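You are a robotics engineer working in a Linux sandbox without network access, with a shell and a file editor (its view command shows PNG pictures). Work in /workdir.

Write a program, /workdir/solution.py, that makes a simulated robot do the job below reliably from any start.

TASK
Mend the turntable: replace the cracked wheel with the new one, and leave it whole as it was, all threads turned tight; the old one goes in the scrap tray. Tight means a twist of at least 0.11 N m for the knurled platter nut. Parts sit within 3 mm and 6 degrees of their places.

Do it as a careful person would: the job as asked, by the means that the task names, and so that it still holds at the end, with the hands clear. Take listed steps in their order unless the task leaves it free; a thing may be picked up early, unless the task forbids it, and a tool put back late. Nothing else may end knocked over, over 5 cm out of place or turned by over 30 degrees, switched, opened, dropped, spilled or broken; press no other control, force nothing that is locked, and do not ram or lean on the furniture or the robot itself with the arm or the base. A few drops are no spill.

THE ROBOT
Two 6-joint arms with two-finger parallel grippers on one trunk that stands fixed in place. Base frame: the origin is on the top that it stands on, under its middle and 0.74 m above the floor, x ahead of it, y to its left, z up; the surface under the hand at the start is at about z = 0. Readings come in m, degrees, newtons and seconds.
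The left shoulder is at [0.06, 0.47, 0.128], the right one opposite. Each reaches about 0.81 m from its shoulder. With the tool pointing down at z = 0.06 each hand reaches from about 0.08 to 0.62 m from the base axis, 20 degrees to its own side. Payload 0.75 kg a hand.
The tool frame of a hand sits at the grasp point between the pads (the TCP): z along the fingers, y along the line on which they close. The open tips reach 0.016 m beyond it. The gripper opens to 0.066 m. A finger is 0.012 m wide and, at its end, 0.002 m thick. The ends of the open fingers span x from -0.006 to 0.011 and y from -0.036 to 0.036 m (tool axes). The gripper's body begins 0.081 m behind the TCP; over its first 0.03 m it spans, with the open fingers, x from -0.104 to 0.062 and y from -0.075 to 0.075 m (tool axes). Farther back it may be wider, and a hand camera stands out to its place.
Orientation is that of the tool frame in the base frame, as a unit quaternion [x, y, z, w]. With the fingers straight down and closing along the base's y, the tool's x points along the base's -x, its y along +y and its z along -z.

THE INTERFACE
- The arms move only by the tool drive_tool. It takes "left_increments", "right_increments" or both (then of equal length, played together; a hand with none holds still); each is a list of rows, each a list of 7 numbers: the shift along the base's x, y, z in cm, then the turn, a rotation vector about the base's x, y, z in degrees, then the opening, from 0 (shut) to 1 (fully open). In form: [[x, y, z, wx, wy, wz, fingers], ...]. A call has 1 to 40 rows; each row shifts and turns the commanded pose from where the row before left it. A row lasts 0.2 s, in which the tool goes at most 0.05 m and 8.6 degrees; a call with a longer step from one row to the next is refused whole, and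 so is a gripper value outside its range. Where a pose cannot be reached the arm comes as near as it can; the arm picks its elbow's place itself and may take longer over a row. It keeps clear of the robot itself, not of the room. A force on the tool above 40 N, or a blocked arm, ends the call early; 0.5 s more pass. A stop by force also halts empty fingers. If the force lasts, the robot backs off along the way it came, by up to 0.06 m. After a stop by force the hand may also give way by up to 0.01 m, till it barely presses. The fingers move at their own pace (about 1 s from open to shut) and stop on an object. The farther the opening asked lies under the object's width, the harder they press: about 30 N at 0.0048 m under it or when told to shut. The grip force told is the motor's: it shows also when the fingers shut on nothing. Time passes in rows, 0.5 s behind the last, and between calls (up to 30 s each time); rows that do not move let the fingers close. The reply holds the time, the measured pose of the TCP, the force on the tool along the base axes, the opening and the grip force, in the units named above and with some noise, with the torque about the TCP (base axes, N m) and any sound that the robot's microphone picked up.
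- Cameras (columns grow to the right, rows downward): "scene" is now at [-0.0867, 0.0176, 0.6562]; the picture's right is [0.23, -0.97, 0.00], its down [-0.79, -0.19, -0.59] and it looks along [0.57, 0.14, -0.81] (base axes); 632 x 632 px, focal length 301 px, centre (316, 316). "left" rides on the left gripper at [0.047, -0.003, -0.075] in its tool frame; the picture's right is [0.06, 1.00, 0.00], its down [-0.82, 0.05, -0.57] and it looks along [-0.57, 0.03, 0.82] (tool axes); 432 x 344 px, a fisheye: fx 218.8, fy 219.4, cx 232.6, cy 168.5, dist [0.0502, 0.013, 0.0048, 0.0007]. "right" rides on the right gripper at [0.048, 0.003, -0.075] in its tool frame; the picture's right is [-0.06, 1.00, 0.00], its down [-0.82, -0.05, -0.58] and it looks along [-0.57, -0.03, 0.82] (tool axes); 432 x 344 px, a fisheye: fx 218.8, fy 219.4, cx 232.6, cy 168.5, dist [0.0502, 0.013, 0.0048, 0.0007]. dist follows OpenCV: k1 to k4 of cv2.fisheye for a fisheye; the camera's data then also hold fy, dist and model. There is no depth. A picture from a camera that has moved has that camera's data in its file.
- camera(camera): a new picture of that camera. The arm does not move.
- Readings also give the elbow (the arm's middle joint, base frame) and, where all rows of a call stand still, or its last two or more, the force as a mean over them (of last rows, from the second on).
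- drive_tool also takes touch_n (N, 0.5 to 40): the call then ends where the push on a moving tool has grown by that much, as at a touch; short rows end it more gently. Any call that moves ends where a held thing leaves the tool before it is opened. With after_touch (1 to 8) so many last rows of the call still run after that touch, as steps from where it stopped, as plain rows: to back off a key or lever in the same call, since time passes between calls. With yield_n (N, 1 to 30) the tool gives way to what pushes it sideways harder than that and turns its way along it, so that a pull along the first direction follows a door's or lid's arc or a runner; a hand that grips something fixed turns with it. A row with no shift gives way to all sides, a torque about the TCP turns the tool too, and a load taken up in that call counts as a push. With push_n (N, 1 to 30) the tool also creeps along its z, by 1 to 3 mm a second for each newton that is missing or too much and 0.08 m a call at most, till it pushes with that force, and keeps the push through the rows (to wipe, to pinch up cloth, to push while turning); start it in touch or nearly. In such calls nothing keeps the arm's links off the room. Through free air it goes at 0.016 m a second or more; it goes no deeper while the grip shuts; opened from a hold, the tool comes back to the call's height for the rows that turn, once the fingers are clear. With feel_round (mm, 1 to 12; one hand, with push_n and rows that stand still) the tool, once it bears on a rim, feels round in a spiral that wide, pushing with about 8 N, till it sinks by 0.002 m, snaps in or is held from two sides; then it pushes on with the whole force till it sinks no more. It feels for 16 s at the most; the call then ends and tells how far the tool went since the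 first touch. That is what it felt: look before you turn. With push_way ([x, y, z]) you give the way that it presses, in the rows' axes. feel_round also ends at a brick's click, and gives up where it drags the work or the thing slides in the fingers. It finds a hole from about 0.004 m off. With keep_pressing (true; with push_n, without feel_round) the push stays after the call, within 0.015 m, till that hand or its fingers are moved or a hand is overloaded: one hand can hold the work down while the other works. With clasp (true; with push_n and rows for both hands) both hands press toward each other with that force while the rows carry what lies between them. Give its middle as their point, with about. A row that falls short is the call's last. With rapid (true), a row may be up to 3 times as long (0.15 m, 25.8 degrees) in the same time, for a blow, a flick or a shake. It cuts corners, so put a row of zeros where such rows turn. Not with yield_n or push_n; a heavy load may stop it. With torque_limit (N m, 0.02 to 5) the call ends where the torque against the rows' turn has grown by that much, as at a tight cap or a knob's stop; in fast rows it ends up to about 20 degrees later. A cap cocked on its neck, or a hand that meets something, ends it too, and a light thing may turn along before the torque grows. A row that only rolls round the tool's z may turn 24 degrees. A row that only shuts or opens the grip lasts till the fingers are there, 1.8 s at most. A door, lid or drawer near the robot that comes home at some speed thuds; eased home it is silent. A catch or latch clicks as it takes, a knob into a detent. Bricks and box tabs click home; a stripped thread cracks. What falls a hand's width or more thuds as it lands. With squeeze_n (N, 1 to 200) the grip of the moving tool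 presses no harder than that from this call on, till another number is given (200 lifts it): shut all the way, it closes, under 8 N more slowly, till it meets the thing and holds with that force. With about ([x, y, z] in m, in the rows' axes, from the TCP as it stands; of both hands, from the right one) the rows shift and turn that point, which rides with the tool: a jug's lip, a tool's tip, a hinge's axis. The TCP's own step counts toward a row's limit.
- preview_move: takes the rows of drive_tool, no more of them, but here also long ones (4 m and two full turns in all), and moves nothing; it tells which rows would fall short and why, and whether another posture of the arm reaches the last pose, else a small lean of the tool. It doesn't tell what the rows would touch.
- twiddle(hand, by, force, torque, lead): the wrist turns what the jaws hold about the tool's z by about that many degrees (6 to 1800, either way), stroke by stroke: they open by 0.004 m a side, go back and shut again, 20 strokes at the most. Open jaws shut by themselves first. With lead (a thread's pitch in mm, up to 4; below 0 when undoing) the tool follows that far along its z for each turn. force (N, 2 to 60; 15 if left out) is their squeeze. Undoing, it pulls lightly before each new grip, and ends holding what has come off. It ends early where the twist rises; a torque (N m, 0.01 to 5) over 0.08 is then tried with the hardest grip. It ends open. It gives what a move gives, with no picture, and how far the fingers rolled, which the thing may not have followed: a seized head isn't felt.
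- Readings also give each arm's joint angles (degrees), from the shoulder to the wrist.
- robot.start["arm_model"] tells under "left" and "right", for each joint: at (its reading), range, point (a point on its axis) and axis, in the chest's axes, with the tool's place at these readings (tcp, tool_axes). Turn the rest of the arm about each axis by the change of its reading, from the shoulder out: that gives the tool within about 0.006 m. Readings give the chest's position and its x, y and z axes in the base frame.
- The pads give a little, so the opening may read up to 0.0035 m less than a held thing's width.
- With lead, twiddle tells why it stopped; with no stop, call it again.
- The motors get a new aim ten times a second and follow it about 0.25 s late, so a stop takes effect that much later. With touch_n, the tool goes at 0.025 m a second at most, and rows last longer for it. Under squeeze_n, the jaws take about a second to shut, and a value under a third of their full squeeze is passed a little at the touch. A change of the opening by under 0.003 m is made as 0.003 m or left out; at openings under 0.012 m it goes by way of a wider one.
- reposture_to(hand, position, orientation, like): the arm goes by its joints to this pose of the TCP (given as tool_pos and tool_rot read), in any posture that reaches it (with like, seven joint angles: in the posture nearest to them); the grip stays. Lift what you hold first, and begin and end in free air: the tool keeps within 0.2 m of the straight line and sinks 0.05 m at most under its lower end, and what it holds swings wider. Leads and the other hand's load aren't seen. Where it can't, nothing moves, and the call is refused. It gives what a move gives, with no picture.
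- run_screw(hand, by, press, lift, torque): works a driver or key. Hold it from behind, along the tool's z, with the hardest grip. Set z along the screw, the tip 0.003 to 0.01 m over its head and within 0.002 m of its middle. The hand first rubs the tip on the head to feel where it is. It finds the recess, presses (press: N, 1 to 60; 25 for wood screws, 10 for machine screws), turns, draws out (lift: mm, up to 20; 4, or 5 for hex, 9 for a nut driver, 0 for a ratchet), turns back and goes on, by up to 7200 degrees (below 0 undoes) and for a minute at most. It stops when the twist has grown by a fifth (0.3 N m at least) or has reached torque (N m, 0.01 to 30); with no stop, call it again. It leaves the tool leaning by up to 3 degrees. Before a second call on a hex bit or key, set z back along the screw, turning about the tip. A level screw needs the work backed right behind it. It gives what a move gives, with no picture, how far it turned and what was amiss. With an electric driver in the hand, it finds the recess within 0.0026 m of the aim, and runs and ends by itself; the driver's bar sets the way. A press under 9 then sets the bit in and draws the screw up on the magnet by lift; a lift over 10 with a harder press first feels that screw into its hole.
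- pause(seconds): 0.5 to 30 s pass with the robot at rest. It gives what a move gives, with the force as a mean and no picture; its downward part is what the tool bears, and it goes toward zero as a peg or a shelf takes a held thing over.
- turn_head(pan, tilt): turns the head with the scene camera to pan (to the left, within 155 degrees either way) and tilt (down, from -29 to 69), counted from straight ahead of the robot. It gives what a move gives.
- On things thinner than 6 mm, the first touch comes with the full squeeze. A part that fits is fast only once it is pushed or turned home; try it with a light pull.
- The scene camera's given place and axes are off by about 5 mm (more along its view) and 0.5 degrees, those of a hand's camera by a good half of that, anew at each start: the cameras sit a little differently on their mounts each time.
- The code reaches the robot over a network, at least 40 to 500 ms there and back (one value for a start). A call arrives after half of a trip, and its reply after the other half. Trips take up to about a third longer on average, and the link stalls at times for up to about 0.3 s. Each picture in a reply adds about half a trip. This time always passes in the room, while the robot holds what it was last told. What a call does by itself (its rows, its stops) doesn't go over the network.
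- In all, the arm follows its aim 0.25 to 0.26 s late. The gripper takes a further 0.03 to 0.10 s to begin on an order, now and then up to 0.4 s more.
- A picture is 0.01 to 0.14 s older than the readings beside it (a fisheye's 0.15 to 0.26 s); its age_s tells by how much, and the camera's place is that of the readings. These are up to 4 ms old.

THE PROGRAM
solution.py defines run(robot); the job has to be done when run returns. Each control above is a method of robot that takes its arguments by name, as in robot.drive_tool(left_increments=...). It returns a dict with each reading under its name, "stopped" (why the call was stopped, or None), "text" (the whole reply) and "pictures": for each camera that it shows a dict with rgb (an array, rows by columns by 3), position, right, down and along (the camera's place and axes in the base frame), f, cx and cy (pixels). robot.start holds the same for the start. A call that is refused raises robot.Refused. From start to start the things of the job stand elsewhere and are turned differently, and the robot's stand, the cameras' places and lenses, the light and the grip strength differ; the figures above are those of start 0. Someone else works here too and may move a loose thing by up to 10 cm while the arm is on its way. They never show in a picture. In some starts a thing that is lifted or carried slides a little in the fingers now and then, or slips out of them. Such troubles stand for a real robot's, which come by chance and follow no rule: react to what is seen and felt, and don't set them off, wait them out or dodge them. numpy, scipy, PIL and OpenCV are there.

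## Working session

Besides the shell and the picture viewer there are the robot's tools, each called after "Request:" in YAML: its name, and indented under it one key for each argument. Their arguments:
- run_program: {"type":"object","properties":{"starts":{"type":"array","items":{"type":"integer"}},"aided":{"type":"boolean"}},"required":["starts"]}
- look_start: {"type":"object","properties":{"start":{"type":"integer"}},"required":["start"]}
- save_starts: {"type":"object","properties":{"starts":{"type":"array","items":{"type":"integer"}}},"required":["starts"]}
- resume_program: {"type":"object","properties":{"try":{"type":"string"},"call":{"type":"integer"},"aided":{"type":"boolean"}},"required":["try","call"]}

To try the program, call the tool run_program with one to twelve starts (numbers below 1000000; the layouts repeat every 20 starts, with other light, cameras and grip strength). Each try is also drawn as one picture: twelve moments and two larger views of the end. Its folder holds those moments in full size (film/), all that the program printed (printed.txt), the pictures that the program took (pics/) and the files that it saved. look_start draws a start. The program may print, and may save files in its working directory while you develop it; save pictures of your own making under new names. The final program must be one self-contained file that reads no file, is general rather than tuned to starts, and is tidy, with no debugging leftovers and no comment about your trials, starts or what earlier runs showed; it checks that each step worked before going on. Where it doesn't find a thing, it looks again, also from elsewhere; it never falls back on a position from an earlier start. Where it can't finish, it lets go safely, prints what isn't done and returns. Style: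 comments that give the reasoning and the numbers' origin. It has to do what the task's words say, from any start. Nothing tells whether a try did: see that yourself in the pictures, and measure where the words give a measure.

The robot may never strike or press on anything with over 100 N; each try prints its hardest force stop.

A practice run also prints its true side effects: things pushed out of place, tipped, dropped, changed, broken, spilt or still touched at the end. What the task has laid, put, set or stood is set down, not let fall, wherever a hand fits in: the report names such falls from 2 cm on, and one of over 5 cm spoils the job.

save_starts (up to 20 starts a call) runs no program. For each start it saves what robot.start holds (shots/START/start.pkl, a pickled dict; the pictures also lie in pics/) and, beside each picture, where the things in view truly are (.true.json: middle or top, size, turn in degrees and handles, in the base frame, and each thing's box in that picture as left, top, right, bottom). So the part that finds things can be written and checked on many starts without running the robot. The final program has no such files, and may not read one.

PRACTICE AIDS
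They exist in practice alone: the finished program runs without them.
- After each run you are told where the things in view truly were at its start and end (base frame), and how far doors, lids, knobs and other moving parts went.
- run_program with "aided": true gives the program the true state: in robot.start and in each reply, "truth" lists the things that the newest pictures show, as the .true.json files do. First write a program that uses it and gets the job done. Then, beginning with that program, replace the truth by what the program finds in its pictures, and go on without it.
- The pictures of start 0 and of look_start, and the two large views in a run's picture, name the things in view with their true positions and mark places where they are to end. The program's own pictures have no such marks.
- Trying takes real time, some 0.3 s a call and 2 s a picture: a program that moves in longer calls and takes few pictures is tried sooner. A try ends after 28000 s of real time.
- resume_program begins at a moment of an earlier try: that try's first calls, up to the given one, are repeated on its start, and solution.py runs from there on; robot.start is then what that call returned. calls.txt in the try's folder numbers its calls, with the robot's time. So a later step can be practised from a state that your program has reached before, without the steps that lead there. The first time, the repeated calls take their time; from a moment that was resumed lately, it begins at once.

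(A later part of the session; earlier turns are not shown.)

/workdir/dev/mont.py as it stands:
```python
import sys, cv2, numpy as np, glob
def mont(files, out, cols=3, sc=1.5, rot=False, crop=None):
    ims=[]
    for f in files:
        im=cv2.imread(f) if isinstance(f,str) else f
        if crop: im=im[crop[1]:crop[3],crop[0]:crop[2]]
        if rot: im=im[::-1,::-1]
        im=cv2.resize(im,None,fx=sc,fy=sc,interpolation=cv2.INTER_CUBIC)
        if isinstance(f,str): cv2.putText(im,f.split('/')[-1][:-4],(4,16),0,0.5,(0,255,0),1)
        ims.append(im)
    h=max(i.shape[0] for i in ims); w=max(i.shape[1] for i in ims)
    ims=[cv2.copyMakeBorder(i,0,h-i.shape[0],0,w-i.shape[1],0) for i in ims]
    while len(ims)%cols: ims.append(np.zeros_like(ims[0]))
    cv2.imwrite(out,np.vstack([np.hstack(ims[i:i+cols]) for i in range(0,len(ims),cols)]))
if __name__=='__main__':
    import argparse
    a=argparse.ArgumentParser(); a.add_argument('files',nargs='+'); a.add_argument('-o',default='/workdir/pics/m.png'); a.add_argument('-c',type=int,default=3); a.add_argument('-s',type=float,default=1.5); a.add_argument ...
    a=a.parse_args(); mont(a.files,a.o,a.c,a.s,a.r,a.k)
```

```bash
cd /workdir && cat src/e_job.py
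```

```text
# ----------------------------------------------------------------------------------------- the job

MAP_STEP = 0.005
# The hand's bulk from the robot's description, in tool axes: the camera, the corners of the rail,
# and the box on the far side.
HAND_BODY = MM * np.array([(62, 0, -68), (30, 75, -81), (30, -75, -81), (-30, 75, -81), (-30, -75, -81),
                           (-104, 25, -90), (-104, -25, -90)])
FINGER_FLANK = MM * np.array([(-3, 2, 16), (8, 2, 16), (15, 19, -23), (-17, 19, -23), (24, 40, -50), (-26, 40, -50)])
# The same as a body of revolution: radius, and height above the fingertips.
HAND_PROFILE = [(0.045, 0.0), (0.065, 0.035), (0.085, 0.065), (0.12, 0.082)]
ROOM = 0.016  # the fingers open by this much more than a part is wide
STROKE = 162  # the wrist's roll to either side; its end stops are at 175


class Job:
    def __init__(self, robot):
        self.robot = robot
        self.left, self.right = Hand(robot, "left"), Hand(robot, "right")
        self.gains = self.case = self.tray = self.bare = self.tall = None
        self.seated = {"nut", "platter", "cap", "cracked wheel"}
        self.loose = {}  # where the parts stand that are neither seated nor held

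    # ---- the surroundings

    def overview(self):
        data = self.robot.camera(camera="scene")["pictures"]["scene"]
        if self.gains is None:
            self.gains = colour_gains(Picture(data))
        return Picture(data, self.gains)

    def survey(self):
        """With the arms out of the way, find the case, the tray, the bare table and what stands tall."""
        for hand in (self.left, self.right):
            self.withdraw(hand)
        picture = self.overview()
        self.case = find_case(picture, self.case)
        if self.case is None:
            raise Trouble("the turntable is not in sight")
        self.tray = find_tray(picture, self.case)
        points = grid(WORK_LOW, WORK_HIGH, 0.0, MAP_STEP)
        colours, seen = picture.from_above(points)
        taken = ndimage.binary_opening(~(is_table(colours) & seen), np.ones((2, 2)))
        hidden = behind_case(points, picture.camera[:3, 3], self.case)
        self.bare = ndimage.distance_transform_edt(~np.pad(taken | hidden, 1, constant_values=True))[1:-1, 1:-1] * MAP_STEP
        # Whatever else is wider than a wheel is the leaflet, the robot or the table's end.
        tall = ndimage.binary_closing(taken & ~hidden, iterations=2)
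        if self.tray is not None:
            tall &= beyond_box(points, self.tray, TRAY_HALF) > 0.03
        self.tall = ndimage.distance_transform_edt(~ndimage.binary_opening(tall, np.ones((11, 11)))) * MAP_STEP
        return picture

    def on_map(self, values, points):
        cells = (points[..., :2] - WORK_LOW) / MAP_STEP
        return ndimage.map_coordinates(values, np.moveaxis(cells, -1, 0), order=1, mode="nearest")

    def obstacles(self, points, but=None):
        """For each low thing on the table, the points' level distance from it and its top's height."""
        spindle = norm((points - place(self.case, PLATTER.seat))[..., :2])
        strip = (CASE_HALF[0] - 0.015 - TONE_ARM_X) / 2
        tone_arm = self.case @ pose([TONE_ARM_X + strip, 0, 0])
        things = [(beyond_box(points, self.case, CASE_HALF), DECK_Z),
                  (beyond_box(points, tone_arm, [strip, DECK_HALF[1]]), TONE_ARM_Z),
                  (spindle - 0.005, SPINDLE_TIP_Z)]
        if self.tray is not None:
            things.append((beyond_box(points, self.tray, TRAY_HALF), TRAY_RIM_Z))
        for part in (NUT, PLATTER, CAP, OLD_WHEEL, NEW_WHEEL):
            spot = self.spot(part)
            if spot is not None and part is not but:
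                away = norm((points - spot)[..., :2])
                things.append((away - part.width / 2, spot[2] + part.height))
                things.append((away - part.radius, spot[2] + min(part.height, MAT_Z)))
        return things

    def spot(self, part):
        return place(self.case, part.seat) if part.name in self.seated else self.loose.get(part.name)

    def free_spot(self, part, hands, near):
        """A bare place for a part, in upright reach of the hands and with room for them."""
        points = grid(WORK_LOW, WORK_HIGH, 0.0, MAP_STEP)
        room = np.minimum(self.bare + 0.02, self.tall - 0.03)
        for distance, _ in self.obstacles(points, but=part):
            room = np.minimum(room, distance)
        cost = norm((points - near)[..., :2]) + 10 * np.maximum(max(part.radius + 0.04, 0.08) - room, 0)
        cost += 3 * np.maximum(0.12 - points[..., 0], 0)  # what slips near the table's edge may roll off
        for hand in hands:
            reach = norm((points - hand.shoulder)[..., :2])
            cost += 10 * np.maximum(np.maximum(reach - 0.555, 0.24 - reach), 0)
        return points.reshape(-1, 3)[cost.argmin()]

    def best_yaw(self, hand, part, position):
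        """The yaw that leaves the hand most room round a part, with the wrist rolled least."""
        bulk = np.concatenate([HAND_BODY] + on_fingers(FINGER_FLANK, part.width + ROOM))
        lean = hand.lean_for(position)

        def merit(roll):
            points = place(hand.stance(position, hand.azimuth(position) + roll), bulk)
            gaps = [np.maximum(distance, points[:, 2] - top) for distance, top in self.obstacles(points, but=part)
                    if top > position[2] - TIPS]
            # The leaflet leans back by about a third of its height.
            gap = np.min(gaps + [self.on_map(self.tall, points) + points[:, 2] / 3 - 0.01])
            uneven = part.width * np.sin(np.radians(lean)) * abs(np.sin(np.radians(roll)))
            return min(gap, 0.02) - 2 * uneven - abs(roll) * 2e-5

        return hand.azimuth(position) + max(range(-150, 151, 10), key=merit)

    # ---- moving about

    def travel(self, hand, position, yaw):
        """Go to a pose, passing 2 cm over whatever lies on the way."""
        here, stops = hand.position, []
        if norm((position - here)[:2]) > 0.02 or abs(wrap(yaw - hand.yaw)) > 10:
            profile = HAND_PROFILE + ([(hand.held.radius + 0.02, -hand.held.tips)] if hand.held else [])
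            tops = [top - above for distance, top in self.obstacles(np.linspace(here, position, 60))
                    for radius, above in profile if distance.min() < radius]
            z = max(max(tops, default=0.0) + TIPS + 0.02, position[2] + 0.02)
            if here[2] < z - 0.003:
                stops.append((at_height(here, z), hand.yaw, hand.lean))
            if z > position[2] + 0.025:
                stops.append((at_height(position, z), yaw, 0.0))
        hand.arrive(*stops, (position, yaw, 0.0), speed=0.10 if hand.held else 0.18)

    def withdraw(self, hand):
        """Lift a hand and take it to the side, ahead of its shoulder."""
        rest = hand.shoulder + [0.25, 0.0, 0.12]
        if norm(hand.position - rest) > 0.02:
            lift = [(at_height(hand.position, 0.16), hand.yaw, hand.lean)] if hand.position[2] < 0.15 else []
            hand.go(*lift, (rest, 0.0, 0.0), speed=0.2)

    # ---- looking

    def see_case(self, hand):
        """Look at the case, and put the hand's idea of its own pose right by it. Returns the picture."""
        picture = hand.look()
        camera = inverse(self.case) @ picture.camera
        top = next((part for part in (PLATTER, OLD_WHEEL, NEW_WHEEL) if part.name in self.seated), None)
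        fit = fit_outlines([(picture, case_outlines(top))], camera,
                           (0.01,) * 3 + (3,) * 3, (32, 20, 12, 7, 4, 2), camera[:3, 3])
        if fit.points < 45:
            raise Trouble("the turntable is not where it was")
        seen = fit.camera @ inverse(hand.mount)
        hand.learn(seen)
        self.case[:3, :3] = upright(hand.tool @ inverse(seen))[:3, :3]
        # Arm and scene camera agree within 15 mm; anything beyond that is the case's own move.
        shift = hand.shift + place(self.case, seen[:3, 3]) - hand.position
        hand.shift = at_height(np.clip(shift, -0.015, 0.015), shift[2])
        self.case[:3, 3] += hand.shift - shift
        picture.camera = self.case @ fit.camera
        return picture

    def on_case(self, spot):
        return spot[2] > DECK_Z / 2

    def see_part(self, hand, part):
        """Look at a part that is not held, and return where it stands."""
        if part.name in self.seated:
            self.see_case(hand)
            return self.spot(part)
        spot = self.spot(part)
        picture, doubt = (self.see_case(hand), 0.0005) if self.on_case(spot) else (hand.look(), 0.003)
        found = candidates(picture, part, spot[2], spot - 0.2, spot + 0.2, 0.004 if part is PLATTER else 0.0015)
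        for guess, _ in sorted(found, key=lambda candidate: norm(candidate[0] - spot)):
            seen = fit_part(picture, part, pose(guess), (0.005, 0.005, doubt, 1, 1, 0.01), (10, 6, 4, 2, 2))
            if seen is not None:
                self.loose[part.name] = seen[:3, 3]
                return seen[:3, 3]
        raise Trouble(f"the {part.name} is not where it was")

    def see_held(self, hand, picture):
        seen = fit_part(picture, hand.held, picture.camera @ inverse(hand.mount) @ hand.hold,
                        (0.002, 0.002, 0.002, 0.5, 0.5, 0.01))
        if seen is None:
            raise Trouble(f"the {hand.held.name} is not as it was in the fingers")
        hand.hold = hand.mount @ inverse(picture.camera) @ seen

    def see_tray(self, hand):
        picture = hand.look()
        fit = fit_outlines([(picture, tray_outlines)], inverse(self.tray) @ picture.camera,
                           (0.015, 0.015, 0.002, 0.5, 0.5, 6), (36, 20, 10, 5, 2))
        if fit.points < 35:
            raise Trouble("the tray is not where it was")
        self.tray = upright(picture.camera @ inverse(fit.camera))

    # ---- handling

    def grip_point(self, part, spot, yaw):
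        """The tool's position for taking a part: 2 mm aside puts it on the middle of the pads."""
        return spot + (part.tips + TIPS) * UP + (0.0005 if part is NUT else 0.002) * toward(yaw)

    def seat_yaw(self, part):
        """At the pin, fingers that close along the case stay clear of the motor's pulley."""
        azimuth = self.left.azimuth(place(self.case, part.seat))
        if part in (NUT, PLATTER):
            return azimuth
        return min(heading(self.case[:3, 1]) + np.array([0, 180]), key=lambda yaw: abs(wrap(yaw - azimuth)))

    def reach_round(self, hand, part, yaw=None):
        """Bring the open fingers round a part, looking as they come nearer."""
        hand.open(part.width + ROOM)
        over = (part.height - part.tips + 0.012) * UP
        spot, chosen = self.spot(part), yaw is not None
        for look in range(6):
            if not chosen and norm((spot - hand.position)[:2]) > 0.02 or yaw is None:
                yaw = self.best_yaw(hand, part, self.grip_point(part, spot, 0))
            self.travel(hand, self.grip_point(part, spot, yaw) + over + (0.015 * UP if look == 0 else 0), yaw)
            spot = self.see_part(hand, part)
            aim = self.grip_point(part, spot, yaw)
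            if norm((aim - hand.position)[:2]) < 0.003 and hand.tool[2, 2] < -np.cos(np.radians(1 + hand.lean_for(aim))):
                break
        hand.creep(aim + 0.004 * UP)
        spot = self.see_part(hand, part)
        hand.creep(self.grip_point(part, spot, yaw), within=0.0008)
        return spot

    def grip(self, hand, part, spot):
        hand.open(0)
        if abs(hand.width - part.width + 0.0015) > 0.003:
            raise Trouble(f"the fingers missed the {part.name}")
        hand.held, hand.hold = part, inverse(hand.tool) @ pose(spot)
        hand.hold[1, 3] = 0.0  # the fingers centre it

    def lifted(self, hand):
        """Note that a part has left its place, and see that it is in the fingers."""
        self.seated.discard(hand.held.name)
        self.loose.pop(hand.held.name, None)
        self.see_held(hand, hand.look())

    def take(self, hand, part):
        seated = part.name in self.seated
        self.grip(hand, part, self.reach_round(hand, part, self.seat_yaw(part) if seated else None))
        hand.rise(0.012 + part.depth * seated)
        self.lifted(hand)

    def over(self, hand, spot, yaw):
        """The tool's position that puts the held part on a spot."""
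        near = abs(wrap(yaw - hand.yaw)) < 5 and norm((spot - hand.position)[:2]) < 0.02
        return spot - (hand.tool if near else hand.stance(spot + TIPS * UP, yaw))[:3, :3] @ hand.hold[:3, 3]

    def let_go(self, hand):
        part = hand.held
        hand.relax()
        hand.open(part.width + ROOM)
        hand.held = None
        hand.rise(part.height - part.tips + 0.015)

    def set_down(self, hand, spot, yaw=None):
        part = hand.held
        if yaw is None:
            yaw = self.best_yaw(hand, part, self.grip_point(part, spot, 0))
        aim = self.over(hand, spot, yaw)
        self.travel(hand, aim + 0.008 * UP, yaw)
        if not hand.press(aim - 0.015 * UP):
            raise Trouble(f"nothing takes the {part.name}'s weight")
        self.loose[part.name] = at_height(place(hand.tool, hand.hold[:3, 3]), spot[2])
        self.let_go(hand)

    def proud(self):
        """How far the part in the left hand stands above its seat."""
        return place(self.left.tool, self.left.hold[:3, 3])[2] - self.left.held.seat[2]

    def slide_on(self):
        """Line the left hand's part up with its pin, and lower it till something stops it."""
        hand, part = self.left, self.left.held
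        yaw = self.seat_yaw(part)

        def aim(above):
            return self.over(hand, place(self.case, part.seat) + above * UP, yaw)

        def look():
            self.see_held(hand, hand.look() if part is PLATTER else self.see_case(hand))

        for _ in range(5):
            self.travel(hand, aim(part.depth + 0.015), yaw)
            look()
            if norm((aim(0) - hand.position)[:2]) < 0.002:
                break
        hand.creep(aim(part.depth + 0.005), within=0.0008)
        look()
        hand.creep(aim(part.depth + 0.001), within=0.0005)
        hand.press(aim(-0.008))
        look()

    # ---- the steps

    def prepare(self):
        self.robot.turn_head(pan=10, tilt=56)
        picture = self.survey()
        for hand in (self.left, self.right):
            hand.anchor()
            hand.calibrate()
        found = [c for c in candidates(picture, NEW_WHEEL, 0.0, WORK_LOW, WORK_HIGH, 0.002)
                 if self.on_map(self.tall, c[0][None])[0] > 0.01 and beyond_box(c[0], self.case, CASE_HALF) > 0.01]
        if found:
            self.loose[NEW_WHEEL.name] = max(found, key=lambda c: c[1])[0]

    def plan(self):
        middle = place(self.case, PLATTER.seat)
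        self.platter_spot = self.free_spot(PLATTER, [self.left], self.left.shoulder + [0.28, 0.0, 0.0])
        self.loose[PLATTER.name] = self.platter_spot
        seated, self.seated = self.seated, set()
        self.nut_spot = self.free_spot(NUT, [self.left], (middle + self.left.shoulder) / 2)
        self.seated = seated
        del self.loose[PLATTER.name]

    def remove_nut(self):
        hand = self.left
        self.travel(hand, self.spot(NUT) + 0.075 * UP, self.seat_yaw(NUT))
        self.see_case(hand)
        spot = self.reach_round(hand, NUT, self.seat_yaw(NUT))
        for stroke in range(14):
            hand.roll_to(-STROKE)
            self.grip(hand, NUT, spot)
            hand.roll_to(STROKE)
            spot = spot + 2 * STROKE / 360 * MM * UP
            if stroke >= 6:
                hand.hold = inverse(hand.tool) @ pose(spot)
                if hand.pull(0.008, 6):
                    self.lifted(hand)
                    return self.set_down(hand, self.nut_spot)
                hand.relax()
            hand.open(NUT.width + 0.010)
            hand.held = None
        raise Trouble("the nut does not come off")

    def remove_platter(self):
        self.take(self.left, PLATTER)
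        self.set_down(self.left, self.platter_spot, self.left.azimuth(self.platter_spot))

    def brace_pose(self, back, up):
        """A pose of the right hand with its fingertips near the place where it holds the case down."""
        hand, cap = self.right, place(self.case, CAP.seat)
        side = np.clip(wrap(heading(hand.shoulder - cap) - heading(self.case[:3, 0])), -12, 40)
        tip = place(self.case, at_height(CAP.seat, DECK_Z) + 0.115 * toward(side))
        yaw = hand.azimuth(tip)
        lean = max(33.0, hand.lean_for(tip + 0.01 * UP))
        return tip - hand.stance(tip, yaw, lean)[:3, :3] @ [0.008, 0, TIPS] - back * toward(yaw) + up * UP, yaw, lean

    def remove_cap(self):
        """The case is lighter than the cap's hold, so the right hand presses it down meanwhile."""
        left, right = self.left, self.right
        yaw = right.azimuth(self.case[:3, 3])
        self.travel(right, self.case[:3, 3] - 0.13 * toward(yaw) + 0.19 * UP, yaw)
        self.see_case(right)
        right.go(self.brace_pose(0.07, 0.06))
        right.open(0)
        self.grip(left, CAP, self.reach_round(left, CAP, right.azimuth(self.spot(CAP))))
        right.go(self.brace_pose(0.02, 0.05), self.brace_pose(0.0, 0.03), self.brace_pose(0.0, 0.008), speed=0.08)
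        if not right.press(self.brace_pose(0.0, -0.015)[0]):
            raise Trouble("the right hand does not meet the deck")
        right.bear_down(31)
        freed = left.pull(0.012, 27)
        right.relax()
        right.go(self.brace_pose(0.0, 0.03), self.brace_pose(0.02, 0.05), self.brace_pose(0.07, 0.07), speed=0.08)
        self.withdraw(right)
        if not freed:
            raise Trouble("the cap does not come off")
        self.lifted(left)
        self.set_down(left, place(self.case, [-0.085, 0.05, DECK_Z]))

    def reaches(self, hand, spot):
        return norm((spot - hand.shoulder)[:2]) < 0.56

    def hand_over(self, giver, taker):
        part = giver.held
        self.set_down(giver, self.free_spot(part, [giver, taker], np.array([0.30, 0.0, 0.0])))
        self.withdraw(giver)
        self.take(taker, part)

    def scrap_wheel(self):
        hand = self.left
        self.take(hand, OLD_WHEEL)
        if not self.reaches(hand, self.tray[:3, 3]):
            self.hand_over(hand, self.right)
            hand = self.right
        yaw = hand.azimuth(self.tray[:3, 3])
        yaw = min(heading(self.tray[:3, 1]) + np.array([0, 180]), key=lambda y: abs(wrap(y - yaw)))
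        self.travel(hand, self.tray[:3, 3] + 0.09 * UP, yaw)
        self.see_tray(hand)
        self.set_down(hand, at_height(self.tray[:3, 3], TRAY_FLOOR_Z), yaw)

    def fit_wheel(self):
        if self.reaches(self.left, self.spot(NEW_WHEEL)):
            self.withdraw(self.right)
            self.take(self.left, NEW_WHEEL)
        else:
            self.withdraw(self.left)
            self.take(self.right, NEW_WHEEL)
            self.hand_over(self.right, self.left)
        self.slide_on()
        if self.proud() > 0.002:
            raise Trouble("the new wheel does not go down its pin")
        self.let_go(self.left)
        self.seated.add(NEW_WHEEL.name)

    def fit_cap(self):
        hand = self.left
        self.take(hand, CAP)
        self.slide_on()
        hand.bear_down(31)
        self.see_held(hand, self.see_case(hand))
        self.let_go(hand)
        self.seated.add(CAP.name)
        self.see_case(hand)

    def fit_platter(self):
        hand = self.left
        spot = place(self.case, PLATTER.seat) + (PLATTER.depth + 0.015) * UP
        for _ in range(2):
            self.travel(hand, self.grip_point(PLATTER, spot, self.seat_yaw(PLATTER)), self.seat_yaw(PLATTER))
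            self.see_case(hand)
        self.take(hand, PLATTER)
        self.slide_on()
        if self.proud() > 0.003:
            raise Trouble("the platter does not go down its spindle")
        self.let_go(hand)
        self.seated.add(PLATTER.name)

    def place_nut(self):
        self.take(self.left, NUT)
        self.slide_on()

    def steps(self):
        return [self.prepare, self.plan, self.remove_nut, self.remove_platter, self.remove_cap, self.scrap_wheel,
                self.fit_wheel, self.fit_cap, self.fit_platter, self.place_nut]
```

```bash
cd /workdir && cat src/z_debug.py dev/build.py dev/tr.sh dev/load.py; ls runs; ls runs/011_start0 | head -50
```

```text
import pickle, base64, traceback, os
np.set_printoptions(precision=2, suppress=True, linewidth=220)
PARTS = {p.name: p for p in (NUT, PLATTER, CAP, OLD_WHEEL, NEW_WHEEL)}
TRACE = open('trace.txt', 'w')
def note(*a):
    print(*a, file=TRACE, flush=True)
class Proxy:
    def __init__(s, robot, n):
        s.robot, s.n, s.start, s.Refused, s.job, s.truth = robot, n, robot.start, robot.Refused, None, {}
    def __getattr__(s, name):
        def f(**kw):
            r = getattr(s.robot, name)(**kw); s.n += 1
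            who = [x.name for x in traceback.extract_stack()[:-1] if x.name not in ('play', 'call', 'drive', 'run', 'w', '<module>')][-3:]
            if name == 'camera':
                note(f"{s.n:4d} cam {kw['camera']} {'/'.join(who)}")
                for t in r.get('truth', []):
                    if 'centre' in t and t['name'] != 'service leaflet':
                        v = (tuple(t['centre']), t.get('yaw'), t.get('tilt'))
                        if s.truth.get(t['name']) != v: note('        TRUTH', t['name'], *v)
                        s.truth[t['name']] = v
                return r
            if 'time' not in r:
                note(f'{s.n:4d}', name, r['text']); return r
            k = 'right' if 'right_increments' in kw or kw.get('hand') == 'right' else 'left'
            ex = [l[:150] for l in r['text'].split('\n') if l and not l.startswith(('left', 'right', 'chest', 'head', 'time'))]
            o = {a: b for a, b in kw.items() if 'increments' not in a}
            note(f"{s.n:4d} {r['time']:6.1f} {k[0].upper()} {'/'.join(who)} n={len(kw.get(k + '_increments', []))} p={np.array(r[k+'_tool_pos'])*1000} F={r[k+'_force']} Tz={r[k+'_torque'][2]} w={r[k+'_grip_width']*1000:.1f} q6={r[k+'_joint angles'][6]}", o or '', r['stopped'] or '', ex or '')
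            return r
        return f
def wrap_method(cls, name, after):
    f = getattr(cls, name)
    def w(self, *a, **k):
        r = f(self, *a, **k); after(self, r, *a, **k); return r
    setattr(cls, name, w)
_fit = fit_outlines
FITS = []
def fit_outlines(views, camera, spread, reaches, pivot=(0, 0, 0)):
    r = _fit(views, camera, spread, reaches, pivot)
    note('        fit', r.points, round(r.share, 2), 'moved', (inverse(r.camera) @ np.r_[pivot, 1] - inverse(camera) @ np.r_[pivot, 1])[:3] * 1000, turn_vector(r.camera[:3, :3] @ camera[:3, :3].T))
    p, o = views[-1]; sc = 2
    im = cv2.resize(np.clip(p.rgb[:, :, ::-1], 0, 255).astype(np.uint8), None, fx=sc, fy=sc, interpolation=cv2.INTER_CUBIC)
    for ol in o(r.camera[:3, 3]):
        for u in (p.pixels(ol.points, r.camera) + .5) * sc - .5:
            if np.abs(u).max() < 5000: cv2.circle(im, (int(round(u[0])), int(round(u[1]))), 1, (255, 0, 255), -1)
        for u in (find_edges(p, r.camera, ol, 2)[1] + .5) * sc - .5: cv2.circle(im, (int(round(u[0])), int(round(u[1]))), 1, (0, 255, 0), -1)
    FITS.append(1); cv2.imwrite(f'fit_{PROXY[0].n:04d}_{len(FITS):03d}.jpg', im)
    return r
PROXY = []
LOOKS = {}
wrap_method(Hand, 'look', lambda h, r: LOOKS.__setitem__(PROXY[0].n, dict(side=h.side, camera=r.camera.copy(), mount=h.mount, gains=h.gains, width=h.width, angles=h.angles, hold=h.hold, case=PROXY[0].job.case)))
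wrap_method(Hand, 'creep', lambda h, r, p, *a, **k: note('        creep miss', (p - h.position) * 1000))
wrap_method(Hand, 'press', lambda h, r, *a, **k: note('        press', r, 'at', h.position * 1000, 'goal', h.tool_at(h.goal)[:3, 3] * 1000))
wrap_method(Hand, 'pull', lambda h, r, *a, **k: note('        pull', r, 'at', h.position * 1000, 'goal', h.tool_at(h.goal)[:3, 3] * 1000))
def _sc(j, r, h):
    t = inverse(j.case) @ h.tool
    note('        case', j.case[:2, 3] * 1000, round(heading(j.case[:3, 0]), 1), 'tool in case', t[:3, 3] * 1000, 'tilt', np.degrees(t[:2, 2]), 'offs', h.offsets, 'shift', h.shift * 1000)
wrap_method(Job, 'see_case', _sc)
wrap_method(Job, 'see_part', lambda j, r, h, p: note('        part', p.name, r * 1000, 'in tool', place(inverse(h.tool), r) * 1000))
wrap_method(Job, 'see_held', lambda j, r, h, p: note('        held', h.held.name, h.hold[:3, 3] * 1000, 'tilt', np.degrees(h.hold[:2, 2]), 'off seat', (place(inverse(j.case) @ h.tool, h.hold[:3, 3]) - h.held.seat) * 1000))
def dump(job, i):
    d = dict(i=i, n=job.robot.n, job={k: v for k, v in job.__dict__.items() if k not in ('robot', 'left', 'right')}, start={k: v for k, v in job.robot.start.items() if k not in ('pictures', 'truth')})
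    for h in (job.left, job.right):
        d[h.side] = {k: (v.name if k == 'held' and v else v) for k, v in h.__dict__.items() if k not in ('robot', 'chain', 'reply')}
    pickle.dump(d, open(f'state_{i}.pkl', 'wb'))
def run(robot):
    import zlib
    d = pickle.loads(zlib.decompress(base64.b64decode(STATE))) if STATE else None
    P = Proxy(robot, d['n'] if d else 0); PROXY.append(P)
    if d: P.start = d['start']
    job = P.job = Job(P)
    if d:
        job.__dict__.update(d['job'])
        for h in (job.left, job.right):
            h.__dict__.update(d[h.side]); h.held = PARTS.get(h.held)
    try:
        for i, step in enumerate(job.steps()):
            if d and i < d['i']: continue
            if i >= LAST: break
            dump(job, i); note('=====', i, step.__name__, 'call', P.n); print(i, step.__name__, P.n, end='; ')
            step()
        dump(job, i + (i < LAST))
        extra(job)
    except Exception as e:
        note(traceback.format_exc()); print('FAILED', repr(e))
        try:
            robot.camera(camera='left'); robot.camera(camera='scene')
        except Exception: pass
    pickle.dump(LOOKS, open('looks.pkl', 'wb'))
def extra(job): pass
"""build.py final | build.py [-s state.pkl] [-l last] [-x extra.py]"""
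import sys, glob, base64, zlib, argparse, pickle
a=argparse.ArgumentParser(); a.add_argument('mode',nargs='?'); a.add_argument('-s'); a.add_argument('-l',type=int,default=99); a.add_argument('-x'); a=a.parse_args()
src=''.join(open(f).read() for f in sorted(glob.glob('/workdir/src/[a-y]_*.py'))).rstrip()+'\n'
if a.mode!='final':
    st=base64.b64encode(zlib.compress(open(a.s,'rb').read())).decode() if a.s else ''
    src+=open('/workdir/src/z_debug.py').read()+f'STATE={st!r}\nLAST={a.l}\n'+(open(a.x).read() if a.x else '')
    if a.s: print('resume at call',pickle.load(open(a.s,'rb'))['n'])
compile(src,'solution.py','exec'); open('/workdir/solution.py','w').write(src)
#!/bin/bash
# tr.sh run start from to : compact trace between step numbers
sed -n "/===== $3 /,/===== ${4:-99} /p" /workdir/runs/$1_start$2/trace.txt | sed -E 's/_run_code\///; s/ +/ /g; s/\[ /[/g; s/ \]/]/g; s/, /,/g' | cut -c1-${W:-200}
import sys, glob, pickle, json
sys.path.insert(0,'/workdir/dev')
exec(''.join(open(f).read() for f in sorted(glob.glob('/workdir/src/[a-y]_*.py'))))
from mont import mont
np.set_printoptions(precision=2,suppress=True,linewidth=200)
def drawo(pic,cam,outs,sc=2,reach=None,im=None):
    if im is None: im=cv2.resize(np.clip(pic.rgb[:,:,::-1],0,255).astype(np.uint8),None,fx=sc,fy=sc,interpolation=cv2.INTER_CUBIC)
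    for o in outs:
        for u in (pic.pixels(o.points,cam)+.5)*sc-.5:
            if np.abs(u).max()<5000: cv2.circle(im,(int(round(u[0])),int(round(u[1]))),1,(255,0,255),-1)
        if reach:
            for u in (find_edges(pic,cam,o,reach)[1]+.5)*sc-.5: cv2.circle(im,(int(round(u[0])),int(round(u[1]))),1,(0,255,0),-1)
    return im
def loadpic(path):
    d=json.load(open(path.replace('.png','.json'))); d['rgb']=cv2.imread(path)[:,:,::-1].copy(); return d
002_start0
003_start0
004_start0
005_start0
006_start1
006_start13
006_start2
006_start3
006_start5
006_start8
007_start20
007_start24
007_start26
007_start31
008_start0
008_start15
008_start16
008_start5
009_start0
009_start5
010_start5
011_start0
011_start16
011_start17
011_start5
calls.txt
film
film.png
fit_0004_001.jpg
fit_0011_002.jpg
fit_0018_003.jpg
fit_0022_004.jpg
fit_0026_005.jpg
fit_0029_006.jpg
fit_0065_007.jpg
fit_0080_008.jpg
fit_0083_009.jpg
fit_0087_010.jpg
fit_0097_011.jpg
fit_0104_012.jpg
fit_0106_013.jpg
fit_0128_014.jpg
fit_0145_015.jpg
fit_0148_016.jpg
fit_0153_017.jpg
fit_0167_018.jpg
fit_0170_019.jpg
fit_0173_020.jpg
fit_0175_021.jpg
fit_0179_022.jpg
fit_0182_023.jpg
fit_0194_024.jpg
fit_0197_025.jpg
fit_0200_026.jpg
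fit_0204_027.jpg
fit_0219_028.jpg
fit_0225_029.jpg
fit_0228_030.jpg
fit_0233_031.jpg
fit_0236_032.jpg
fit_0236_033.jpg
fit_0239_034.jpg
fit_0239_035.jpg
fit_0253_036.jpg
looks.pkl
pics
printed.txt
solution.py
state_0.pkl
state_1.pkl
state_2.pkl
state_3.pkl
state_4.pkl
state_5.pkl
state_6.pkl
```

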